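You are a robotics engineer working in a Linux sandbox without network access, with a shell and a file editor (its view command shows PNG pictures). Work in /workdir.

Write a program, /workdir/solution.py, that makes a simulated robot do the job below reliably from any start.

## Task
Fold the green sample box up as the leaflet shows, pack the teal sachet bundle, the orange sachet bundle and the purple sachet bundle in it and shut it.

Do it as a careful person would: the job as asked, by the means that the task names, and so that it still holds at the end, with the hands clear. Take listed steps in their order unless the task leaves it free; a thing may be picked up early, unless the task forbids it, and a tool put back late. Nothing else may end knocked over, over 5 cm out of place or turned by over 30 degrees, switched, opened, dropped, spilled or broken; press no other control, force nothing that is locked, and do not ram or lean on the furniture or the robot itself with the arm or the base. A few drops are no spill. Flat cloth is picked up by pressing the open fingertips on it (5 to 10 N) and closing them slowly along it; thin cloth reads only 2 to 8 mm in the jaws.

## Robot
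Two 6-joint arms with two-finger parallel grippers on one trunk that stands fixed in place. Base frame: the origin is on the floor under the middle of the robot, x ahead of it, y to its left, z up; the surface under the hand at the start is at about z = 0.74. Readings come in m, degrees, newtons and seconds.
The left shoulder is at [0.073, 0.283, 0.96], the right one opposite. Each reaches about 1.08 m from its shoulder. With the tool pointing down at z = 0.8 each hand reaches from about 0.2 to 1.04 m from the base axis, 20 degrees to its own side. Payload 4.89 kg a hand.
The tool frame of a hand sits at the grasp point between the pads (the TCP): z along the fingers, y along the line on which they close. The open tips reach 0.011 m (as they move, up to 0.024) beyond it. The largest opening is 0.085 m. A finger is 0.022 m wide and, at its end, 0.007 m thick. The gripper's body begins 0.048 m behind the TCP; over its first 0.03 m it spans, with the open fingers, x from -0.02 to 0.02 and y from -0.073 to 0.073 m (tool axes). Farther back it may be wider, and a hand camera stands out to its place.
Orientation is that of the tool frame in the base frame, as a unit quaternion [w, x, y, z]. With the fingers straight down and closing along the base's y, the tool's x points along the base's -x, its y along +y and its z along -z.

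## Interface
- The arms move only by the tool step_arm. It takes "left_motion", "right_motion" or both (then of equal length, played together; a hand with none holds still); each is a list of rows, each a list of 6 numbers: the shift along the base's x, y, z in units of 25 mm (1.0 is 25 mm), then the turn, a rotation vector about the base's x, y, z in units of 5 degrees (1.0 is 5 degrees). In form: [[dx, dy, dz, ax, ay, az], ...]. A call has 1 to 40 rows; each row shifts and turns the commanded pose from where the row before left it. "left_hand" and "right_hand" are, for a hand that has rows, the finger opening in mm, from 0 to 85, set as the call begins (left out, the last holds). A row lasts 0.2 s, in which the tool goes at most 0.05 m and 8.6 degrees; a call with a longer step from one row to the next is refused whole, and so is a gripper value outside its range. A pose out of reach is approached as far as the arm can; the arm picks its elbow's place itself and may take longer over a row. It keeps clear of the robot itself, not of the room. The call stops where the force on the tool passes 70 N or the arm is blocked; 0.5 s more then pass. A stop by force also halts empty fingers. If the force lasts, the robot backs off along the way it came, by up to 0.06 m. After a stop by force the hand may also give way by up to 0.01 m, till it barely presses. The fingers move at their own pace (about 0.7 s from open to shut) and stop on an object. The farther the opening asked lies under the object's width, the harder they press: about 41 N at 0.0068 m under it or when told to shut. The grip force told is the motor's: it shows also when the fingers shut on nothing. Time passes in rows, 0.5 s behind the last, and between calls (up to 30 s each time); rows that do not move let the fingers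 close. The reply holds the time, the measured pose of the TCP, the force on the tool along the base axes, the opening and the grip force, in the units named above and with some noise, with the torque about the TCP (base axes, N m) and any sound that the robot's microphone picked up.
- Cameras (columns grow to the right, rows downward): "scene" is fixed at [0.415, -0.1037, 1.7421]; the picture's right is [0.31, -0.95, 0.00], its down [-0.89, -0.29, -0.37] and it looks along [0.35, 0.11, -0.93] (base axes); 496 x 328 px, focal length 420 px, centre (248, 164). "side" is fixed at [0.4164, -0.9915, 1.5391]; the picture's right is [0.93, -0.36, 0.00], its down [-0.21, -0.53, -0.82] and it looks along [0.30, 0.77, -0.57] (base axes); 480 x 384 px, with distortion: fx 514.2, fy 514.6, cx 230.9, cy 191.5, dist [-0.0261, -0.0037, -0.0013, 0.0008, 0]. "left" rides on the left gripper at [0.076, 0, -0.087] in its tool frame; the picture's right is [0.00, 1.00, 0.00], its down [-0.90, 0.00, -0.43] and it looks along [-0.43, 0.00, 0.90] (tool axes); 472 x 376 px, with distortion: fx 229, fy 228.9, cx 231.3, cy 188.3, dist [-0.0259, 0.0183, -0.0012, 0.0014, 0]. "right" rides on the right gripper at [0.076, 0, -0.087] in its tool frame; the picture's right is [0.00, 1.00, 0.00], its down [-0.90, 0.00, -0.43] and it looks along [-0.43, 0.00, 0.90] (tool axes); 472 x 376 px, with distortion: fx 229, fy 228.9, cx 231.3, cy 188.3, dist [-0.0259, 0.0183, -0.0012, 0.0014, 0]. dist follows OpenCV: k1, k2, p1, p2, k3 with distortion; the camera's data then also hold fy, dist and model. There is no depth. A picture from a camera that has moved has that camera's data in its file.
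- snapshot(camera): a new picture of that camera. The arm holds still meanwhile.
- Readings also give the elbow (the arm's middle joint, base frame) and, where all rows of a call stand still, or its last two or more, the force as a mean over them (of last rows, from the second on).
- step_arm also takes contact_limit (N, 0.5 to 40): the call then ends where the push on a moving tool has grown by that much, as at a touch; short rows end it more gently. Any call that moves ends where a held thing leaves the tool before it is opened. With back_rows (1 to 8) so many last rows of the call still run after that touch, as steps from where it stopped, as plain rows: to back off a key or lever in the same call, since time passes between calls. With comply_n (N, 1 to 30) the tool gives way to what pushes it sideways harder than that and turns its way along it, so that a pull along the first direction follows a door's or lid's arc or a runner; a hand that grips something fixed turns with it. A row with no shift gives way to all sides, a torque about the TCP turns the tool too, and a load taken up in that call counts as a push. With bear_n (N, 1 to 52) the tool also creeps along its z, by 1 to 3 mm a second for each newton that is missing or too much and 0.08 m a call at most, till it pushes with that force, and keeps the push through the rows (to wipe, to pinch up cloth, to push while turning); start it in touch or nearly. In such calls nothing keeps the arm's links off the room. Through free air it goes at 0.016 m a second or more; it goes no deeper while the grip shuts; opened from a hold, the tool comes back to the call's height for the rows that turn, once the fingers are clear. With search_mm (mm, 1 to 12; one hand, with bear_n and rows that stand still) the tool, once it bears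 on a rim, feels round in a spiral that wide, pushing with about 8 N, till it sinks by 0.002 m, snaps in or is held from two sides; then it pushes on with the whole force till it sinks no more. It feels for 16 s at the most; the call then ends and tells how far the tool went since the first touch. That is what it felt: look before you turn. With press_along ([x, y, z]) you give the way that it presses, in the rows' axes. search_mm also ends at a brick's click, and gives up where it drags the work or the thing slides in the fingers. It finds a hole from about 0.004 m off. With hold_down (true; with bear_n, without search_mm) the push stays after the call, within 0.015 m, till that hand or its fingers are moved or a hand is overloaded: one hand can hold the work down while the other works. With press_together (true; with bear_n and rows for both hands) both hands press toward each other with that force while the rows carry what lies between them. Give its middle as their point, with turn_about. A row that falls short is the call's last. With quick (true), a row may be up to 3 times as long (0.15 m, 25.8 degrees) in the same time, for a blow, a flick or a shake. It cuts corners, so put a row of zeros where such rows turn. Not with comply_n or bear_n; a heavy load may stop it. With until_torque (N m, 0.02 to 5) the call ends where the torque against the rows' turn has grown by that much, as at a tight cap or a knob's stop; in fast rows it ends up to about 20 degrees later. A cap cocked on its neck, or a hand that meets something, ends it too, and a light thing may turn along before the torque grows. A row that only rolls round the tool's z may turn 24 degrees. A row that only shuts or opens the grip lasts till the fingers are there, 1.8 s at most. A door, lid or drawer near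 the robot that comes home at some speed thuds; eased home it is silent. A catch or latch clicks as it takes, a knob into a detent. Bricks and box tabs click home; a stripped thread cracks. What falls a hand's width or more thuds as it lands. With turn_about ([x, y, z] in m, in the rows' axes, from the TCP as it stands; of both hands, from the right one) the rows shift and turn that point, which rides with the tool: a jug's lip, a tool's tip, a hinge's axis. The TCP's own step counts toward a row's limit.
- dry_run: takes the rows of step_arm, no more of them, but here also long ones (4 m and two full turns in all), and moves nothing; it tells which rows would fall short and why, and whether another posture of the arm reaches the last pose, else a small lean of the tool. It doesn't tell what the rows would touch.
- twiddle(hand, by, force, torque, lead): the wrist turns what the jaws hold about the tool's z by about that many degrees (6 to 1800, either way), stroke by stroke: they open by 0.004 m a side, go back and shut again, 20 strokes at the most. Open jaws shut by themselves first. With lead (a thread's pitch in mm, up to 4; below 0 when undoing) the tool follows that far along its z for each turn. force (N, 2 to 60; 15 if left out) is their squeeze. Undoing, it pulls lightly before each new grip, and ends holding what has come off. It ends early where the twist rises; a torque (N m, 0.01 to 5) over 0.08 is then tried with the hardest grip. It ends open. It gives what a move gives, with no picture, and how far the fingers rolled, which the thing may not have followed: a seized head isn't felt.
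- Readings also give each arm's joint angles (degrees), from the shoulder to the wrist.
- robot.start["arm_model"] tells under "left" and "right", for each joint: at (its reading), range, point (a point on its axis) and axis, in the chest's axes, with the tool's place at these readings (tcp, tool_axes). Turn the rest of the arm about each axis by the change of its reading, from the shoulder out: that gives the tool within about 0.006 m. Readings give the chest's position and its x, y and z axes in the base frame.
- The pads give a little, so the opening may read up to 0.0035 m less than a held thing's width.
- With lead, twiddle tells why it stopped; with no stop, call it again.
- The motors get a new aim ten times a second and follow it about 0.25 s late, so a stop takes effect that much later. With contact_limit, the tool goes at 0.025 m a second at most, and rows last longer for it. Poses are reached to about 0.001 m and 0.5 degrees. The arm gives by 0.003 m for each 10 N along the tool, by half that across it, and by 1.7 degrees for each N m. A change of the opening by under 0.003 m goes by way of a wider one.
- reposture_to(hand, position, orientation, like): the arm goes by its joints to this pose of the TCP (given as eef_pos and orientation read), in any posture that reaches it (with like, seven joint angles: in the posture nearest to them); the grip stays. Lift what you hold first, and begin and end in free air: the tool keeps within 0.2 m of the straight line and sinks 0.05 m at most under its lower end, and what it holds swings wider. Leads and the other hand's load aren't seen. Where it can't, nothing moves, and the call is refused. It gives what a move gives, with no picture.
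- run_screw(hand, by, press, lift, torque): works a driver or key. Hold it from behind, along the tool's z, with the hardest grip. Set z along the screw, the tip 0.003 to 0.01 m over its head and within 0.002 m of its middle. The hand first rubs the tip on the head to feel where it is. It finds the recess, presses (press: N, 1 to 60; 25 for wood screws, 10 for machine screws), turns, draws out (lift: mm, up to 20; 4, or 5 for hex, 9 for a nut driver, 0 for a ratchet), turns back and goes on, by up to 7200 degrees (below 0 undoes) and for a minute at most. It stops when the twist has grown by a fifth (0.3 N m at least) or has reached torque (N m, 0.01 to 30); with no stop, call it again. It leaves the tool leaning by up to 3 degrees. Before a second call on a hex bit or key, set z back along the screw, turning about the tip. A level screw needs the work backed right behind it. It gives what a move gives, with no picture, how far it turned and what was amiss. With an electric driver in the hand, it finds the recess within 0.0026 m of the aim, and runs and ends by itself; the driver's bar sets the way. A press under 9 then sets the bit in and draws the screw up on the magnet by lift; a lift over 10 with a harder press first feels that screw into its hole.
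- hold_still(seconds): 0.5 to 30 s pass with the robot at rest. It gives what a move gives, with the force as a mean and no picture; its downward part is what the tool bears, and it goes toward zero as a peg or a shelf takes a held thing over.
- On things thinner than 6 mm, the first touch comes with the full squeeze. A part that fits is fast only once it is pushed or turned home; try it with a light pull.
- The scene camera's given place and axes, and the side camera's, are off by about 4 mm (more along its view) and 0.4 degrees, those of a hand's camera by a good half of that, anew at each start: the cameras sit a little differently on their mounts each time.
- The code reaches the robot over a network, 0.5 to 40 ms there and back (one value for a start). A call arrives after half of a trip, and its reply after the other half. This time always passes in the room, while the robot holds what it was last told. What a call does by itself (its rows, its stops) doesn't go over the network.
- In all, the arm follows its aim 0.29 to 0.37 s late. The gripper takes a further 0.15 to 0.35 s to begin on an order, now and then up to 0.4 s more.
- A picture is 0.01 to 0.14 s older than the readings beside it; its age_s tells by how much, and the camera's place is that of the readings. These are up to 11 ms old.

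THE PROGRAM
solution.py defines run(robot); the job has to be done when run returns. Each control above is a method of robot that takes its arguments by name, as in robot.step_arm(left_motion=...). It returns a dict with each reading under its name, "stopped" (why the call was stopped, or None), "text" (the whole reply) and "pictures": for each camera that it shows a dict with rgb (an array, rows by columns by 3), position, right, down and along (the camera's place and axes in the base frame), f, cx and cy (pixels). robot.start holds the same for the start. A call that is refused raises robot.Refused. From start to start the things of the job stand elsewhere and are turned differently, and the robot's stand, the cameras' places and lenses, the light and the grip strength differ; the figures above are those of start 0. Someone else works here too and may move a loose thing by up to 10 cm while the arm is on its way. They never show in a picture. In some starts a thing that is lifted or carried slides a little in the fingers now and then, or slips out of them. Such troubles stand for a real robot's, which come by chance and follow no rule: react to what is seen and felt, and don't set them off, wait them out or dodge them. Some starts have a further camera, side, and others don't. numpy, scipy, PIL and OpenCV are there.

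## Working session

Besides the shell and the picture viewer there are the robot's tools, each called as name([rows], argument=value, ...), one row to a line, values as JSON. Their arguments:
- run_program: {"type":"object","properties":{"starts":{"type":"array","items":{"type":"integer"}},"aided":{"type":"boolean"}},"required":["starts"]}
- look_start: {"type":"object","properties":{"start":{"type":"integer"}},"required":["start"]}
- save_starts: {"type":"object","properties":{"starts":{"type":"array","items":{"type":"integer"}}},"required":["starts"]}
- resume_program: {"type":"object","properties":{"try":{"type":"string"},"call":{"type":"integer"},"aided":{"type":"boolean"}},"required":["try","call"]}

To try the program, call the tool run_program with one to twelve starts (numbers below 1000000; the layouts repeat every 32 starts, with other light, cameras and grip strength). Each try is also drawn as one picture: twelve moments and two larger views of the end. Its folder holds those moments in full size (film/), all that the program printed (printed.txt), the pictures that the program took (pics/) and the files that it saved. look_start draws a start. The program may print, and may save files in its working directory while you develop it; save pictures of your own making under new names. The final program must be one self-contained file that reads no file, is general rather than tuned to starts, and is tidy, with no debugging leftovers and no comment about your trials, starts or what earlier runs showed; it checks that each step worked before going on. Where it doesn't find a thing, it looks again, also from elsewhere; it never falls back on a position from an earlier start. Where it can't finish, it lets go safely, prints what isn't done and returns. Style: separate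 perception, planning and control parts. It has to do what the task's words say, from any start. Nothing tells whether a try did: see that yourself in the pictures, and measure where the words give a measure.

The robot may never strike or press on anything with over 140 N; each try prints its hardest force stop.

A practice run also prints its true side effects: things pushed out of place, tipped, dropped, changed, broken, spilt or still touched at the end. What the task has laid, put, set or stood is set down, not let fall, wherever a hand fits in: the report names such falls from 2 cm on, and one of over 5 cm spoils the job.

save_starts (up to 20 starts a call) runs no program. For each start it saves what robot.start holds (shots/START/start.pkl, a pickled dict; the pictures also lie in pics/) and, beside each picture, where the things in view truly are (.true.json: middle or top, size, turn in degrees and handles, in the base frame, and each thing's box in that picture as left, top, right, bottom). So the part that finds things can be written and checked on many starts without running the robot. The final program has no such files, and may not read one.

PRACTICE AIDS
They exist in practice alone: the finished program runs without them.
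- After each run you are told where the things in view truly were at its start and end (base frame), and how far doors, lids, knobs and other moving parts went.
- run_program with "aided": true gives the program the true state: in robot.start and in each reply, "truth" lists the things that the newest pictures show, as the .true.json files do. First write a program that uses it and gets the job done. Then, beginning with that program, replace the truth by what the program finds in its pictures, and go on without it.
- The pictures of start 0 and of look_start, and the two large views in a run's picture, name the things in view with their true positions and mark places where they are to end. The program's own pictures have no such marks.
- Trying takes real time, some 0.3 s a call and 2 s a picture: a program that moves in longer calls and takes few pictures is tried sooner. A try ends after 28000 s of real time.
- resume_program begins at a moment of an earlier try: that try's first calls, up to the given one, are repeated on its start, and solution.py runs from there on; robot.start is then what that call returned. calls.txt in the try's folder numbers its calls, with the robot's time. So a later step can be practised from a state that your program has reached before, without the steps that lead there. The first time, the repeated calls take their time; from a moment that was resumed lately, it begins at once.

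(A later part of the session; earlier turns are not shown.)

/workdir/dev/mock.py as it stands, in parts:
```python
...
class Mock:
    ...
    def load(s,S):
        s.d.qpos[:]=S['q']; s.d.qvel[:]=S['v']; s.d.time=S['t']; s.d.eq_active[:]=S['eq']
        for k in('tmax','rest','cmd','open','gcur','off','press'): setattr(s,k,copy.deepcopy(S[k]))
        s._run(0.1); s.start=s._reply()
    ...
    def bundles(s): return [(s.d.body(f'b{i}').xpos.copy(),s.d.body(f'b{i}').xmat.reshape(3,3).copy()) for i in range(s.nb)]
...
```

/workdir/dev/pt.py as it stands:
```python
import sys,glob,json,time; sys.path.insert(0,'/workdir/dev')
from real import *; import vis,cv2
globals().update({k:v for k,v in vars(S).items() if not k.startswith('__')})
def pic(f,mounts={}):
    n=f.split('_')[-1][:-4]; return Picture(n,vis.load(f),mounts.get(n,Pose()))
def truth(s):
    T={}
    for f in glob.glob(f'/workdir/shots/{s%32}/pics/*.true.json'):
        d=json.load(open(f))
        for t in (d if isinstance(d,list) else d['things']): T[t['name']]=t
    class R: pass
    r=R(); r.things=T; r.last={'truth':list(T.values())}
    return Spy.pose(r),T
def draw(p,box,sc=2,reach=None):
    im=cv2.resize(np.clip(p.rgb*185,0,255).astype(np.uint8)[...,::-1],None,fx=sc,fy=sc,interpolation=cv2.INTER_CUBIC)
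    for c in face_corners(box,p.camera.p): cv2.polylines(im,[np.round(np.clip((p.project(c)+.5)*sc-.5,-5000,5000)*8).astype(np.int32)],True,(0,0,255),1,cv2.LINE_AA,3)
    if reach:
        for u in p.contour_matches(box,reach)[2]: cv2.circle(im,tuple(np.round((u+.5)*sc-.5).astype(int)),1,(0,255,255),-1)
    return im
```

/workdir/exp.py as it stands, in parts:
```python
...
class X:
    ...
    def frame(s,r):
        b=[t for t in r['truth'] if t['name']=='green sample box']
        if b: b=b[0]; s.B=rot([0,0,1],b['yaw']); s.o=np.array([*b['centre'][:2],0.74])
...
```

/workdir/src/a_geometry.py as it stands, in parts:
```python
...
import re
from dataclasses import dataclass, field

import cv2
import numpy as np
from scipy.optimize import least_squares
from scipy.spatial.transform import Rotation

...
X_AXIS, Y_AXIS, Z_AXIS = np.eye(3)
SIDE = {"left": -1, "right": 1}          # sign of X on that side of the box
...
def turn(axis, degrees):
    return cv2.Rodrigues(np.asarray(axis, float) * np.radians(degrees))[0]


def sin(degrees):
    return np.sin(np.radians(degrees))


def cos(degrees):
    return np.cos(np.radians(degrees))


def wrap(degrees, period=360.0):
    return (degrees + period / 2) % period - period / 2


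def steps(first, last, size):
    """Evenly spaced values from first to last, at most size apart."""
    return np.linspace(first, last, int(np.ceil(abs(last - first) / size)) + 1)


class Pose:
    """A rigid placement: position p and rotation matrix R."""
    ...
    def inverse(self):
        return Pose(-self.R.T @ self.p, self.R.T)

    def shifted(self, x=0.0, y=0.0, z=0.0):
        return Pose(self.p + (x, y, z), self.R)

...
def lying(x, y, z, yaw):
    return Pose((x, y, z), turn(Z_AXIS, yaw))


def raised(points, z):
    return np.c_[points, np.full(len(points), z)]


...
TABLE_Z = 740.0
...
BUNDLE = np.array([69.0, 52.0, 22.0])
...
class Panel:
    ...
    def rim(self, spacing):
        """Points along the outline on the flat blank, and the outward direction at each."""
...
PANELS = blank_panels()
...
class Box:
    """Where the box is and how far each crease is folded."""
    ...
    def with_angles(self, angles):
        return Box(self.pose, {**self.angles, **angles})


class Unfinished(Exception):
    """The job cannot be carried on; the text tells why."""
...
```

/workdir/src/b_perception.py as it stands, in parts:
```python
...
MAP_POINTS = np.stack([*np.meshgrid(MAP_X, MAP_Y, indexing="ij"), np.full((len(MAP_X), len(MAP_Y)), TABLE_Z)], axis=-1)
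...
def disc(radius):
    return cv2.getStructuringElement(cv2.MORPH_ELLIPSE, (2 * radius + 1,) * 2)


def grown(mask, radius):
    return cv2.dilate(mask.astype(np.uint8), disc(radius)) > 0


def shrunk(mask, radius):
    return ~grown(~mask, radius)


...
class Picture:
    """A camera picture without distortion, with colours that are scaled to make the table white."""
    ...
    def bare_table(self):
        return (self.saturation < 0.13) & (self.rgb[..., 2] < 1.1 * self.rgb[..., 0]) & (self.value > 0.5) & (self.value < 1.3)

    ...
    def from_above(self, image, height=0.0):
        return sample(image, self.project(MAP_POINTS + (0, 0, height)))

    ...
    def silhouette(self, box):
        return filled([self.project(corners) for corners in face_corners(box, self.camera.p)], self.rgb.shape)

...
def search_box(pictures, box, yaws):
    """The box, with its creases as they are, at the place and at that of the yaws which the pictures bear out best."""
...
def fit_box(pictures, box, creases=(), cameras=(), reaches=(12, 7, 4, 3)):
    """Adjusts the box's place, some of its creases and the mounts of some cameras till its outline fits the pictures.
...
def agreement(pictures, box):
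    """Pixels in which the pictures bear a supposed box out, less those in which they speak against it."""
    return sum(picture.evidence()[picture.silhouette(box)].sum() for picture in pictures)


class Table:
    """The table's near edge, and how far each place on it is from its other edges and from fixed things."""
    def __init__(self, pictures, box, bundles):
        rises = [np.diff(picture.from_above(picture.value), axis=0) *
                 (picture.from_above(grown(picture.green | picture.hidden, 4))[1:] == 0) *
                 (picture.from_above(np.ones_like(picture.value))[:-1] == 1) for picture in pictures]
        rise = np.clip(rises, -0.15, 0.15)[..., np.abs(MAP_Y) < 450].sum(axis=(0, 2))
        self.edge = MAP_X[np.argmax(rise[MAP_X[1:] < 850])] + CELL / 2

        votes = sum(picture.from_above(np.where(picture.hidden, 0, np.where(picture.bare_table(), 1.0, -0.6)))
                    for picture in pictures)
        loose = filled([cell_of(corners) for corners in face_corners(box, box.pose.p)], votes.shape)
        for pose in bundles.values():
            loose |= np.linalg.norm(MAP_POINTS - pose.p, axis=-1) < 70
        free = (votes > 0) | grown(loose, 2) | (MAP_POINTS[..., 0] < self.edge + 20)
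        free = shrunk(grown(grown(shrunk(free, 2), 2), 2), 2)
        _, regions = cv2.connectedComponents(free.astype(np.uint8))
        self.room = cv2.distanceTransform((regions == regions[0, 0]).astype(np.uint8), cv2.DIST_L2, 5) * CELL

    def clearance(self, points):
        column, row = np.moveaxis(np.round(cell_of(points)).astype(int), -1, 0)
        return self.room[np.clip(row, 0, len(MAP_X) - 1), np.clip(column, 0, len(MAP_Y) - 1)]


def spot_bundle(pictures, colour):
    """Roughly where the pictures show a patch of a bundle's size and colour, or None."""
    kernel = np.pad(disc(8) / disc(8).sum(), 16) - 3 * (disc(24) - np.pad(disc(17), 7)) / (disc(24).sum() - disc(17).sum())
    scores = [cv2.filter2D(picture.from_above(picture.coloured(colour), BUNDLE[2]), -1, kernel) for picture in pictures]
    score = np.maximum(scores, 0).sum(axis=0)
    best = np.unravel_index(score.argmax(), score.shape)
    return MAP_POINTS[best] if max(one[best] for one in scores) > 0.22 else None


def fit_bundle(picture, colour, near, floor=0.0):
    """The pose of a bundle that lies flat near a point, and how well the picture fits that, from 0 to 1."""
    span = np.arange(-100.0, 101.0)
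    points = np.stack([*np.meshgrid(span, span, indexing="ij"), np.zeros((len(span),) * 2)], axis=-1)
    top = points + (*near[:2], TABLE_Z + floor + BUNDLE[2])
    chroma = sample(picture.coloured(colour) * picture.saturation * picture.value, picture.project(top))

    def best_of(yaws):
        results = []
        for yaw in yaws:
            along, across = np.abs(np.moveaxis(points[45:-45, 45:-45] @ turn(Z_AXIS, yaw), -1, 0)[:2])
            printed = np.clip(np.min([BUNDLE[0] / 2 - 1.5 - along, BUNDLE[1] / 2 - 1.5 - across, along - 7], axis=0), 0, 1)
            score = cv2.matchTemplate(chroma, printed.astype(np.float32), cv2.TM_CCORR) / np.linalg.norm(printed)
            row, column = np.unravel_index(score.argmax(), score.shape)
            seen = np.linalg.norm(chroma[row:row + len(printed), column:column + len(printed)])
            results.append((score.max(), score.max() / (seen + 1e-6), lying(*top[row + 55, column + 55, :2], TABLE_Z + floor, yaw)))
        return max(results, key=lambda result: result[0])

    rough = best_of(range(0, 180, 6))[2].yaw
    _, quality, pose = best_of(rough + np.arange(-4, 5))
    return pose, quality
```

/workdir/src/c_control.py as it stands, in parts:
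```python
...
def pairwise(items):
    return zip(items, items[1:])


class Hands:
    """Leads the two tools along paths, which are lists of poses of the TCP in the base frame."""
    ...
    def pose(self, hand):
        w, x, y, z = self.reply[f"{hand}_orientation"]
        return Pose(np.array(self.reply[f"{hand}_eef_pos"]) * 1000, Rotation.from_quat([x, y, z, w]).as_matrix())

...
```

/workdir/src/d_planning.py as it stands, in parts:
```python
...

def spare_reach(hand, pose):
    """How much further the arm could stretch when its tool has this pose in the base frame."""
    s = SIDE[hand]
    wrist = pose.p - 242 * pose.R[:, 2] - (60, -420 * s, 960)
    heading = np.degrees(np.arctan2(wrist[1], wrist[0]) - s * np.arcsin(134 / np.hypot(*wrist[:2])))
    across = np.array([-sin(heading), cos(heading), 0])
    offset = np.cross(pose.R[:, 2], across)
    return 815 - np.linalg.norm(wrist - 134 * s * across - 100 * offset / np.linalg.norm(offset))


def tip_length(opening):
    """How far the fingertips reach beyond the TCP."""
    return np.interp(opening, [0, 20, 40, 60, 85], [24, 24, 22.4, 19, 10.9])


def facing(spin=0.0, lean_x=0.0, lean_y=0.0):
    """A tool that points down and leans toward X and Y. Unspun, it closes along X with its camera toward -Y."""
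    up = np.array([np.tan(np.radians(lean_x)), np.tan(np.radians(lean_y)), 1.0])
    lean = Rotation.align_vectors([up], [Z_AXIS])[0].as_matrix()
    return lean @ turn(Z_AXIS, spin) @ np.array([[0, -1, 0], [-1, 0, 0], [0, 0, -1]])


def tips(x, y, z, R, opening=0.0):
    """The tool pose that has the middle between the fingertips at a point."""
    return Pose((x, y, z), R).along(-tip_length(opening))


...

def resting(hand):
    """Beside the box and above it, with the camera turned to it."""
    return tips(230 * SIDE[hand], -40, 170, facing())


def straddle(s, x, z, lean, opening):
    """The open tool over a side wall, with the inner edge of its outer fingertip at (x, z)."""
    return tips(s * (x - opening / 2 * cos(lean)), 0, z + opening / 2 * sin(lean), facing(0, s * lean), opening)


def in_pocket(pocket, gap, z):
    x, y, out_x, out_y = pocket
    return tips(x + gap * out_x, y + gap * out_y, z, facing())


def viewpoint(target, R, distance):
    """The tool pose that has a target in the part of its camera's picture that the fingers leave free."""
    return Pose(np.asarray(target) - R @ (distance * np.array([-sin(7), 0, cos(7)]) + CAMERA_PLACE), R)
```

View /workdir/dev/a.png

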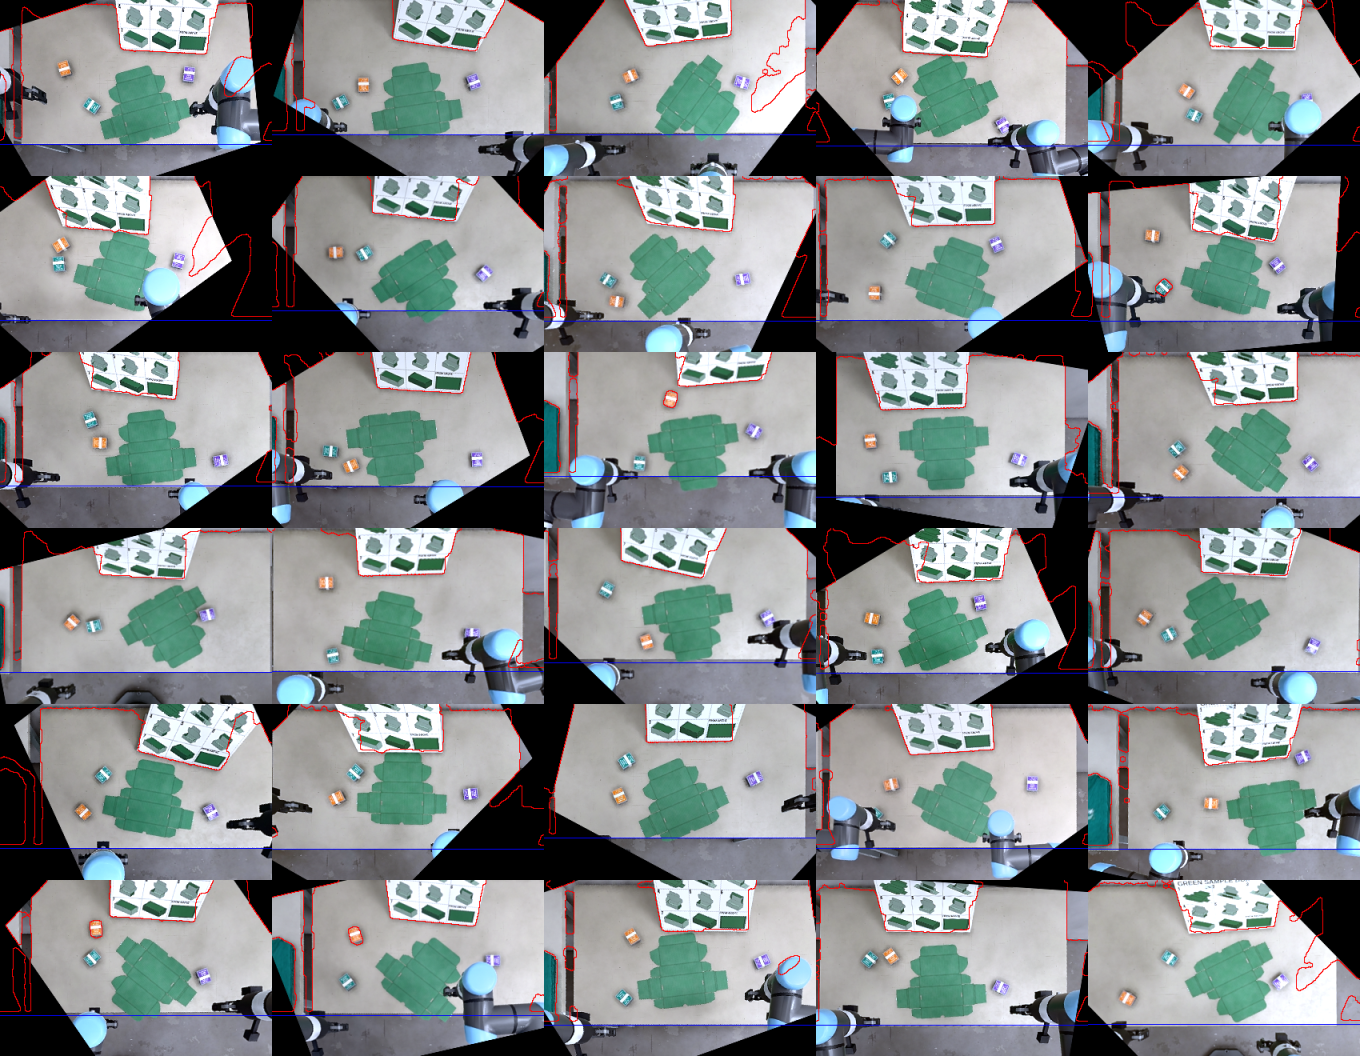

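```bash
cd /workdir; python3 - <<'E'
s=open('src/b_perception.py').read()
s=s.replace(" & (self.value > 0.5) & (self.value < 1.3)"," & (self.value > 0.5)")
s=s.replace("free = shrunk(grown(grown(shrunk(free, 2), 2), 2), 2)","free = grown(shrunk(grown(free, 2), 12), 10)")
i=s.index('def spot_bundle'); k=s.index('def fit_bundle')
s=s[:i]+'''def spot_bundle(pictures, colour):
    """Roughly where the pictures show a patch of a bundle's size and colour on the table or the box, or None."""
    patch, ring = disc(7).astype(np.float32), (disc(24) - np.pad(disc(17), 7)).astype(np.float32)
    scores = []
    for picture in pictures:
        def share(mask, kernel):
            return cv2.filter2D(picture.from_above(mask, BUNDLE[2]), -1, kernel / kernel.sum(), borderType=cv2.BORDER_CONSTANT)

        coloured = picture.coloured(colour)
        scores.append(np.maximum(share(coloured, patch) - 4 * share(coloured, ring), 0) *
                      share(picture.bare_table() | picture.green, ring) ** 2)
    best = np.unravel_index(np.sum(scores, axis=0).argmax(), scores[0].shape)
    return MAP_POINTS[best] if max(score[best] for score in scores) > 0.1 else None


'''+s[k:]
s+='''

def overlap(pictures, box):
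    """How alike the green in the pictures and a supposed box are, from 0 to 1."""
    common = either = 0
    for picture in pictures:
        drawn = picture.silhouette(box)
        common += np.sum(drawn & picture.green)
        either += np.sum(drawn & ~picture.hidden | grown(drawn, 15) & picture.green)
    return common / max(either, 1)


class Eyes:
    """Takes pictures and keeps the corrections of the hand cameras' mounts."""

    def __init__(self, robot):
        self.robot = robot
        self.mounts = {}

    def shoot(self, *cameras):
        return [Picture(name, self.robot.snapshot(camera=name)["pictures"][name], self.mounts.get(name, Pose()))
                for name in cameras]

    def calibrate(self, pictures, blank):
        """Corrects the mounts, and the pictures, from several views of the flat blank."""
        _, self.mounts = fit_box(pictures, blank, cameras=tuple(SIDE), reaches=(7, 4, 3))
        for picture in pictures:
            picture.camera = picture.camera @ self.mounts[picture.name]

    @staticmethod
    def box(pictures, expected, bent, doubtful=()):
        """The box as the pictures show it, or None. Bent creases are measured; doubtful ones may be at any angle."""
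        box = fit_box(pictures, expected, bent)[0]
        if overlap(pictures, box) < 0.85:
            found = search_box(pictures, expected, expected.pose.yaw + np.arange(-48, 49, 6))
            box = max(box, fit_box(pictures, found, bent)[0], key=lambda supposed: agreement(pictures, supposed))
        for name in doubtful:
            others = [box.with_angles({name: angle}) for angle in range(0, 121, 10)]
            other = max(others, key=lambda supposed: agreement(pictures, supposed))
            if agreement(pictures, other) > agreement(pictures, box) + 60:
                box = fit_box(pictures, other, bent)[0]
        return box if overlap(pictures, box) > 0.6 else None
'''
open('src/b_perception.py','w').write(s)

s=open('src/d_planning.py').read()
i=s.index('def resting'); k=s.index('def straddle')
s=s[:i]+s[k:]
i=s.index('def in_pocket'); k=s.index('def viewpoint')
s=s[:i]+s[k:]
s+='''

def lookout(hand):
    """Where a hand waits between steps: beside the box and above it, with its camera on it."""
    s = SIDE[hand]
    return viewpoint((40 * s, 10, 0), facing(60 * s, 28 * s, -14), 450)


# ======================================================================================
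# Planning: sliding the blank and moving the bundles, in the base frame
# ======================================================================================

def station(table, behind_edge):
    """The place of the box with its front wall along the table's edge."""
    return lying(table.edge + behind_edge, 0, TABLE_Z, -90)


@dataclass
class Pocket:
    """An inner corner of the blank's outline into which the shut fingers fit."""
    point: tuple
    outward: tuple
    spin: float

    def tool(self, gap=0.0, z=0.0):
        return tips(*(np.array(self.point) + gap * np.array(self.outward)), z, facing(self.spin))


def cages(sense):
    """Pairs of pockets in which two fingers have the blank caught and can turn it this way (+1 or -1)."""
    def by_ear(s, t):
        return Pocket((159.5 * s, 63.5 * t), (s, t), 0)

    def by_wing(s):
        return Pocket((127.5 * s, 111), (1.3 * s, 0.45), 90)

    s = -sense
    return [(by_ear(s, 1), by_ear(-s, -1)), (by_wing(s), by_ear(-s, -1)), (by_wing(s), by_wing(-s)),
            (Pocket((-104.5 * s, 211), (-s, 1), 0), by_ear(s, -1))]


BLANK_MIDDLE = np.array([0.0, 45.0, 0.0])
BLANK_RIM = raised(np.vstack([panel.rim(12.0)[0] for panel in PANELS.values()]), 0)
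HAND_ROOM = raised([(x, y) for x, y in ((-285, -10), (-285, 35), (-250, 35), (250, 35), (285, -10), (285, 35),
                                        (150, 224), (200, 224), (250, 224))], 0)


def blank_route(start, goal, turning_point, swing):
    """Places of the blank: to a turning point, round by swing and on to the goal; straight if there is no such point."""
    first, last = np.r_[start(BLANK_MIDDLE)[:2], start.yaw], np.r_[goal(BLANK_MIDDLE)[:2], start.yaw + swing]
    corners = [first, last] if turning_point is None else [first, np.r_[turning_point, first[2]], np.r_[turning_point, last[2]], last]
    route = [start]
    for a, b in pairwise(corners):
        for part in steps(0, 1, 12 / max(np.linalg.norm((b - a) * (1, 1, 4)), 1))[1:]:
            x, y, yaw = a + part * (b - a)
            route.append(lying(x, y, TABLE_Z, yaw) @ Pose(-BLANK_MIDDLE))
    return route


def longest_stroke(route, sense, table):
    """The pockets by hand that bring the blank furthest along a route, and the number of places that they cover."""
    def works(place, pockets):
        tools = {hand: place @ pocket.tool() for hand, pocket in pockets.items()}
        return tools["left"].p[1] - tools["right"].p[1] > 170 and all(
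            tool.p[0] > table.edge + 1 and spare_reach(hand, tool.shifted(z=40)) > 12 and abs(wrist_roll(hand, tool)) < 160
            for hand, tool in tools.items())

    strokes = []
    for cage in cages(sense):
        pockets = dict(zip(SIDE, sorted(cage, key=lambda pocket: -route[0](pocket.tool().p)[1])))
        ahead = route[min(len(route) - 1, 12)]
        for hand, pocket in pockets.items():
            pocket.spin = min(pocket.spin, pocket.spin - 180, key=lambda spin: abs(wrist_roll(hand, ahead @ Pose(R=facing(spin)))))
        strokes.append((next((k for k, place in enumerate(route) if not works(place, pockets)), len(route)), pockets))
    return max(strokes, key=lambda stroke: stroke[0])


def swept(route):
    """A tree of the points that the blank passes on a route and that the hands need at its end."""
    return cKDTree(np.vstack([place(BLANK_RIM) for place in route] + [route[-1](HAND_ROOM)]))


def plan_slide(start, goal, table, bundles):
    """A route for the blank, the pockets for its first stroke and the number of places in that stroke."""
    swing = wrap(goal.yaw - start.yaw)
    swings = [swing, swing - 360 * np.sign(swing)] if abs(swing) > 130 else [swing]
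    points = [None, start(BLANK_MIDDLE)[:2]] + [(table.edge + x, y) for x in (95, 120, 145, 170) for y in (-130, -60, 0, 60, 130)]
    room = min(14, table.clearance(start(BLANK_RIM)).min() - 1)
    support = min(table.edge + 60, start(BLANK_MIDDLE)[0] - 1)
    plans = []
    for swing, point in product(swings, points):
        route = blank_route(start, goal, point, swing)
        if any(table.clearance(place(BLANK_RIM)).min() < room or place(BLANK_MIDDLE)[0] < support for place in route):
            continue
        strokes, rest = [], route
        while len(rest) > 1 and len(strokes) < 4:
            strokes.append(longest_stroke(rest, 1 if swing > 0 else -1, table))
            rest = rest[max(strokes[-1][0] - 1, 0):]
        if len(rest) == 1:
            blocking = sum(swept(route).query(pose.p)[0] < BUNDLE_ROOM for pose in bundles.values())
            plans.append((40 * len(strokes) + 30 * blocking + len(route), route, *strokes[0][::-1]))
    if not plans:
        raise Unfinished("the blank cannot be slid to the table's edge")
    return min(plans, key=lambda plan: plan[0])[1:]


BUNDLE_ROOM = 60.0                        # from a bundle's middle to whatever moves past it


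@dataclass
class Grasp:
    hand: str
    tool: Pose                            # in the bundle's frame
    width: float
    opening: float


def plan_grasp(bundle, others, crosswise_only=False):
    """The best way to take a bundle with the fingertips at half its height, or None."""
    grasps = []
    for hand, spin, lean, play in product(SIDE, (0, 90, 180, 270), (8, 20, 32), (20, 11)):
        width = BUNDLE[1 if spin % 180 else 0]
        if crosswise_only and width > BUNDLE[1]:
            continue
        opening = min(width + play, 85)
        tool = Pose(R=turn(Z_AXIS, spin)) @ tips(0, 0, 9 + 11 * sin(lean), facing(0, 0, -lean), width)
        fingers = (bundle @ tool)([(x, y * (opening / 2 + thick), 20) for x in (-11, 0, 11) for y in (-1, 1) for thick in (0, 9)])
        gap = min((np.max(np.abs(other.inverse()(fingers)[:, :2]) - BUNDLE[:2] / 2, axis=1).min() for other in others), default=99)
        spare, roll = spare_reach(hand, (bundle @ tool).shifted(z=70)), abs(wrist_roll(hand, bundle @ tool))
        if gap > 1 and spare > 12 and roll < 150:
            merit = 3 * min(gap, 8) + 0.4 * min(spare, 50) + play - lean / 2 - roll / 8 - 3 * width - SIDE[hand] * bundle.p[1] / 20
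            grasps.append((merit, Grasp(hand, tool, width, opening)))
    return max(grasps, key=lambda grasp: grasp[0])[1] if grasps else None


def plan_parking(bundle, grasp, others, table, keep_off):
    """The nearest place, clear of a tree of points, from which a bundle can later be taken for packing."""
    spots = MAP_POINTS[::5, ::5].reshape(-1, 3)
    spots = spots[(spots[:, 0] > table.edge + 55) & (table.clearance(spots) > 55) & (keep_off.query(spots)[0] > BUNDLE_ROOM + 14)]
    for spot in sorted(spots, key=lambda spot: np.linalg.norm(spot - bundle.p)):
        place = Pose(spot, bundle.R)
        if (all(np.linalg.norm(spot - other.p) > 115 for other in others)
                and spare_reach(grasp.hand, (place @ grasp.tool).shifted(z=70)) > 20
                and abs(wrist_roll(grasp.hand, place @ grasp.tool)) < 160
                and plan_grasp(place.shifted(x=15), others, crosswise_only=True)):
            return place
    raise Unfinished("there is no free place for a bundle")
'''
i=s.index('def spare_reach'); k=s.index('def tip_length')
s=s[:i]+'''def arm_plane(hand, pose):
    """From the shoulder to the wrist, and the heading of the arm, when its tool has this pose in the base frame."""
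    s = SIDE[hand]
    wrist = pose.p - 242 * pose.R[:, 2] - (60, -420 * s, 960)
    return wrist, np.degrees(np.arctan2(wrist[1], wrist[0]) - s * np.arcsin(134 / np.hypot(*wrist[:2])))


def spare_reach(hand, pose):
    """How much further the arm could stretch."""
    wrist, heading = arm_plane(hand, pose)
    across = np.array([-sin(heading), cos(heading), 0])
    offset = np.cross(pose.R[:, 2], across)
    return 815 - np.linalg.norm(wrist - 134 * SIDE[hand] * across - 100 * offset / np.linalg.norm(offset))


def wrist_roll(hand, pose):
    """About the angle of the arm's last joint, for a tool that points down."""
    return wrap(arm_plane(hand, pose)[1] - pose.yaw + 180)


'''+s[k:]
open('src/d_planning.py','w').write(s)
s=open('src/a_geometry.py').read()
s=s.replace("from dataclasses import dataclass, field\n","from dataclasses import dataclass, field\nfrom itertools import product\n").replace("from scipy.spatial.transform","from scipy.spatial import cKDTree\nfrom scipy.spatial.transform")
open('src/a_geometry.py','w').write(s)
E
cat > dev/t3.py <<'E'
from pt import *
import pickle
st=pickle.load(open('/workdir/shots/0/start.pkl','rb')); 
class R: start=st
H=Hands(R); print([(wrist_roll(h,H.pose(h)),st[h+'_joint angles'][-1]) for h in SIDE], st['arm_model']['left'].keys() if isinstance(st['arm_model']['left'],dict) else '', [ (j['axis'],j['range']) for j in st['arm_model']['left']['joints']][-1] )
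for s in (range(32) if len(sys.argv)<2 else map(int,sys.argv[1:])):
    P=[pic(f'/workdir/shots/{s}/pics/000_{c}.png') for c in('scene','left','right')]; tp,T=truth(s); t0=time.time()
    B={c:lying(*np.array(T[c+' sachet bundle']['centre'][:2])*1000,740,T[c+' sachet bundle']['yaw']) for c in('teal','orange','purple')}
    out=''
    for c in B:
        p=spot_bundle(P,c)
        if p is None or np.linalg.norm(p-B[c].p)>35: out+=f' MISS {c}'
    tb=Table(P,Box(tp),B); goal=station(tb,67); pose=tp
    try:
      for it in range(9):
        if np.linalg.norm(leg(pose,goal))<1: break
        route,pk,n=plan_slide(pose,goal,tb,B); tree=swept(route); bl=[c for c in B if tree.query(B[c].p)[0]<BUNDLE_ROOM]
        if bl:
            for c in bl:
                o=[B[k] for k in B if k!=c]; g=plan_grasp(B[c],o)
                if g: q=plan_parking(B[c],g,o,tb,tree); out+=f' {c[0]}{g.hand[0]}{g.width:.0f}/{g.opening:.0f}>{np.linalg.norm(q.p-B[c].p):.0f}({q.p[0]:.0f},{q.p[1]:.0f})'; B[c]=q; break
            else: out+=' NOGRASP'; break
            continue
        out+=f" [{pk['left'].point[0]:.0f},{pk['left'].point[1]:.0f} {pk['right'].point[0]:.0f},{pk['right'].point[1]:.0f} {n}/{len(route)}]"; pose=route[n-1]
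      for c in B:
        g=plan_grasp(B[c],[B[k] for k in B if k!=c],True)
        if not g: out+=' NOPACK'+c
    except Unfinished as e: out+=' '+str(e)
    print(s,f'{tp.yaw:.0f}',out,f'{time.time()-t0:.0f}s')
E
cd dev; python3 t3.py
```

```text
Traceback (most recent call last):
  File "/workdir/dev/t3.py", line 5, in <module>
    H=Hands(R); print([(wrist_roll(h,H.pose(h)),st[h+'_joint angles'][-1]) for h in SIDE], st['arm_model']['left'].keys() if isinstance(st['arm_model']['left'],dict) else '', [ (j['axis'],j['range']) for j in st['arm_model']['left']['joints']][-1] )
                                                                                                                                                                                                                 ~~~~~~~~~~~~~~~~~~~~~~~^^^^^^^^^^
KeyError: 'joints'
```

```bash
cd /workdir; ls; ls src dev; wc -l src/*.py; cat src/a_geometry.py
```

```text
__pycache__
dev
exp.py
lib0.py
pics
runs
shots
solution.py
src
start0
dev:
__pycache__
a.png
b.png
build.py
crop.py
last.sh
mk.py
mock.py
pt.py
real.py
s0_left.png
s0_right.png
s0_scene.png
s0_side.png
sheet.py
st_S1.pkl
st_S2.pkl
st_S3.pkl
st_S4.pkl
t1.py
t2.py
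t3.py
vis.py

src:
a_geometry.py
b_perception.py
c_control.py
d_planning.py
e_job.py
  174 src/a_geometry.py
  283 src/b_perception.py
  103 src/c_control.py
  255 src/d_planning.py
  229 src/e_job.py
 1044 total
"""Fold the green sample box, pack the three sachet bundles in it and shut it.

Lengths are in millimetres and angles in degrees; only Hands and Picture see the robot's own units.
The box frame has its origin on the table under the middle of the box's floor, X along the long
side, Y toward the lid and Z up.
"""
import re
from dataclasses import dataclass, field
from itertools import product

import cv2
import numpy as np
from scipy.optimize import least_squares
from scipy.spatial import cKDTree
from scipy.spatial.transform import Rotation

# ======================================================================================
# Geometry
# ======================================================================================

X_AXIS, Y_AXIS, Z_AXIS = np.eye(3)
SIDE = {"left": -1, "right": 1}          # sign of X on that side of the box
OTHER = {"left": "right", "right": "left"}


def turn(axis, degrees):
    return cv2.Rodrigues(np.asarray(axis, float) * np.radians(degrees))[0]


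def sin(degrees):
    return np.sin(np.radians(degrees))


def cos(degrees):
    return np.cos(np.radians(degrees))


def wrap(degrees, period=360.0):
    return (degrees + period / 2) % period - period / 2


def steps(first, last, size):
    """Evenly spaced values from first to last, at most size apart."""
    return np.linspace(first, last, int(np.ceil(abs(last - first) / size)) + 1)


class Pose:
    """A rigid placement: position p and rotation matrix R."""

    def __init__(self, p=(0, 0, 0), R=np.eye(3)):
        self.p, self.R = np.array(p, float), np.array(R, float)

    def __matmul__(self, other):
        return Pose(self.p + self.R @ other.p, self.R @ other.R)

    def __call__(self, points):
        return np.asarray(points, float) @ self.R.T + self.p

    def inverse(self):
        return Pose(-self.R.T @ self.p, self.R.T)

    def shifted(self, x=0.0, y=0.0, z=0.0):
        return Pose(self.p + (x, y, z), self.R)

    def along(self, distance):
        """Moved along its own z: for a tool, the way that the fingers point."""
        return Pose(self.p + self.R[:, 2] * distance, self.R)

    @property
    def yaw(self):
        return np.degrees(np.arctan2(self.R[1, 0], self.R[0, 0]))


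def lying(x, y, z, yaw):
    return Pose((x, y, z), turn(Z_AXIS, yaw))


def raised(points, z):
    return np.c_[points, np.full(len(points), z)]


def about(point, axis, degrees):
    """The motion that turns things about a line."""
    R = turn(axis, degrees)
    return Pose(np.asarray(point, float) - R @ point, R)


# ======================================================================================
# The things of the job
# ======================================================================================

TABLE_Z = 740.0
CARD = 3.0                                # thickness; the creases lie at half of it
HALF_WIDTH, HALF_DEPTH, WALL = 108.3, 51.5, 55.0
EAR_X, WING_X, LID_LENGTH = 105.0, 97.0, 99.6
BUNDLE = np.array([69.0, 52.0, 22.0])
CAMERA_PLACE = np.array([76.0, 0.0, -87.0])   # of a hand camera, in the tool frame


@dataclass
class Panel:
    parent: str
    pivot: tuple                          # a point of its crease on the flat blank
    axis: tuple                           # folding up is positive about it
    outline: list                         # convex

    def rim(self, spacing):
        """Points along the outline on the flat blank, and the outward direction at each."""
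        corners, points, outward = np.array(self.outline, float), [], []
        for first, last in zip(corners, np.roll(corners, -1, axis=0)):
            length = np.linalg.norm(last - first)
            count = max(1, round(length / spacing))
            normal = (last - first)[::-1] * (1, -1) / length
            points += [first + (last - first) * (k + 0.5) / count for k in range(count)]
            outward += [normal * np.sign(normal @ (first - corners.mean(axis=0)))] * count
        return np.array(points), np.array(outward)


def rectangle(x0, x1, y0, y1):
    return [(x0, y0), (x1, y0), (x1, y1), (x0, y1)]


def blank_panels():
    """The panels of the blank, each after its parent."""
    top = HALF_DEPTH + WALL
    panels = {
        "floor": Panel("", (0, 0), (1, 0), rectangle(-HALF_WIDTH, HALF_WIDTH, -HALF_DEPTH, HALF_DEPTH)),
        "front": Panel("floor", (0, -HALF_DEPTH), (-1, 0), rectangle(-EAR_X, EAR_X, -top, -HALF_DEPTH)),
        "back": Panel("floor", (0, HALF_DEPTH), (1, 0), rectangle(-EAR_X, EAR_X, HALF_DEPTH, top)),
        "lid": Panel("back", (0, top), (1, 0), rectangle(-WING_X, WING_X, top, top + LID_LENGTH)),
        "flap": Panel("lid", (0, top + LID_LENGTH), (1, 0),
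                      [(-93, 206.1), (93, 206.1), (93, 236), (87, 250), (73, 256), (-73, 256), (-87, 250), (-93, 236)]),
    }
    for side, s in SIDE.items():
        def add(name, parent, x, outline):
            panels[f"{side} {name}"] = Panel(parent, (s * x, 0), (0, -s), [(s * u, v) for u, v in outline])

        for wall, t in (("front", -1), ("back", 1)):
            add(f"{wall} ear", wall, EAR_X, [(105, t * 55), (152.5, t * 55), (152.5, t * 89.3), (127, t * 104), (105, t * 104)])
        add("outer", "floor", HALF_WIDTH, rectangle(HALF_WIDTH, 163.4, -52.5, 52.5))
        add("top", f"{side} outer", 163.4, rectangle(163.4, 170, -48.5, 48.5))
        add("inner", f"{side} top", 170, [(170, -48.5), (224, -46), (224, 46), (170, 48.5)])
        add("wing", "lid", WING_X, [(97, 109), (112, 114), (125, 126), (135, 139), (144, 152), (144, 185), (97, 200)])
    return panels


PANELS = blank_panels()
CREASES = [name for name in PANELS if name != "floor"]


@dataclass
class Box:
    """Where the box is and how far each crease is folded."""
    pose: Pose
    angles: dict = field(default_factory=lambda: dict.fromkeys(CREASES, 0.0))

    def placements(self):
        """For each panel, the motion from its place on the flat blank to where it is now."""
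        placed = {"floor": self.pose}
        for name in CREASES:
            panel = PANELS[name]
            placed[name] = placed[panel.parent] @ about((*panel.pivot, CARD / 2), (*panel.axis, 0), self.angles[name])
        return placed

    def with_angles(self, angles):
        return Box(self.pose, {**self.angles, **angles})


class Unfinished(Exception):
    """The job cannot be carried on; the text tells why."""


class Mishap(Exception):
    """A step went otherwise than planned and has to be looked at."""
```

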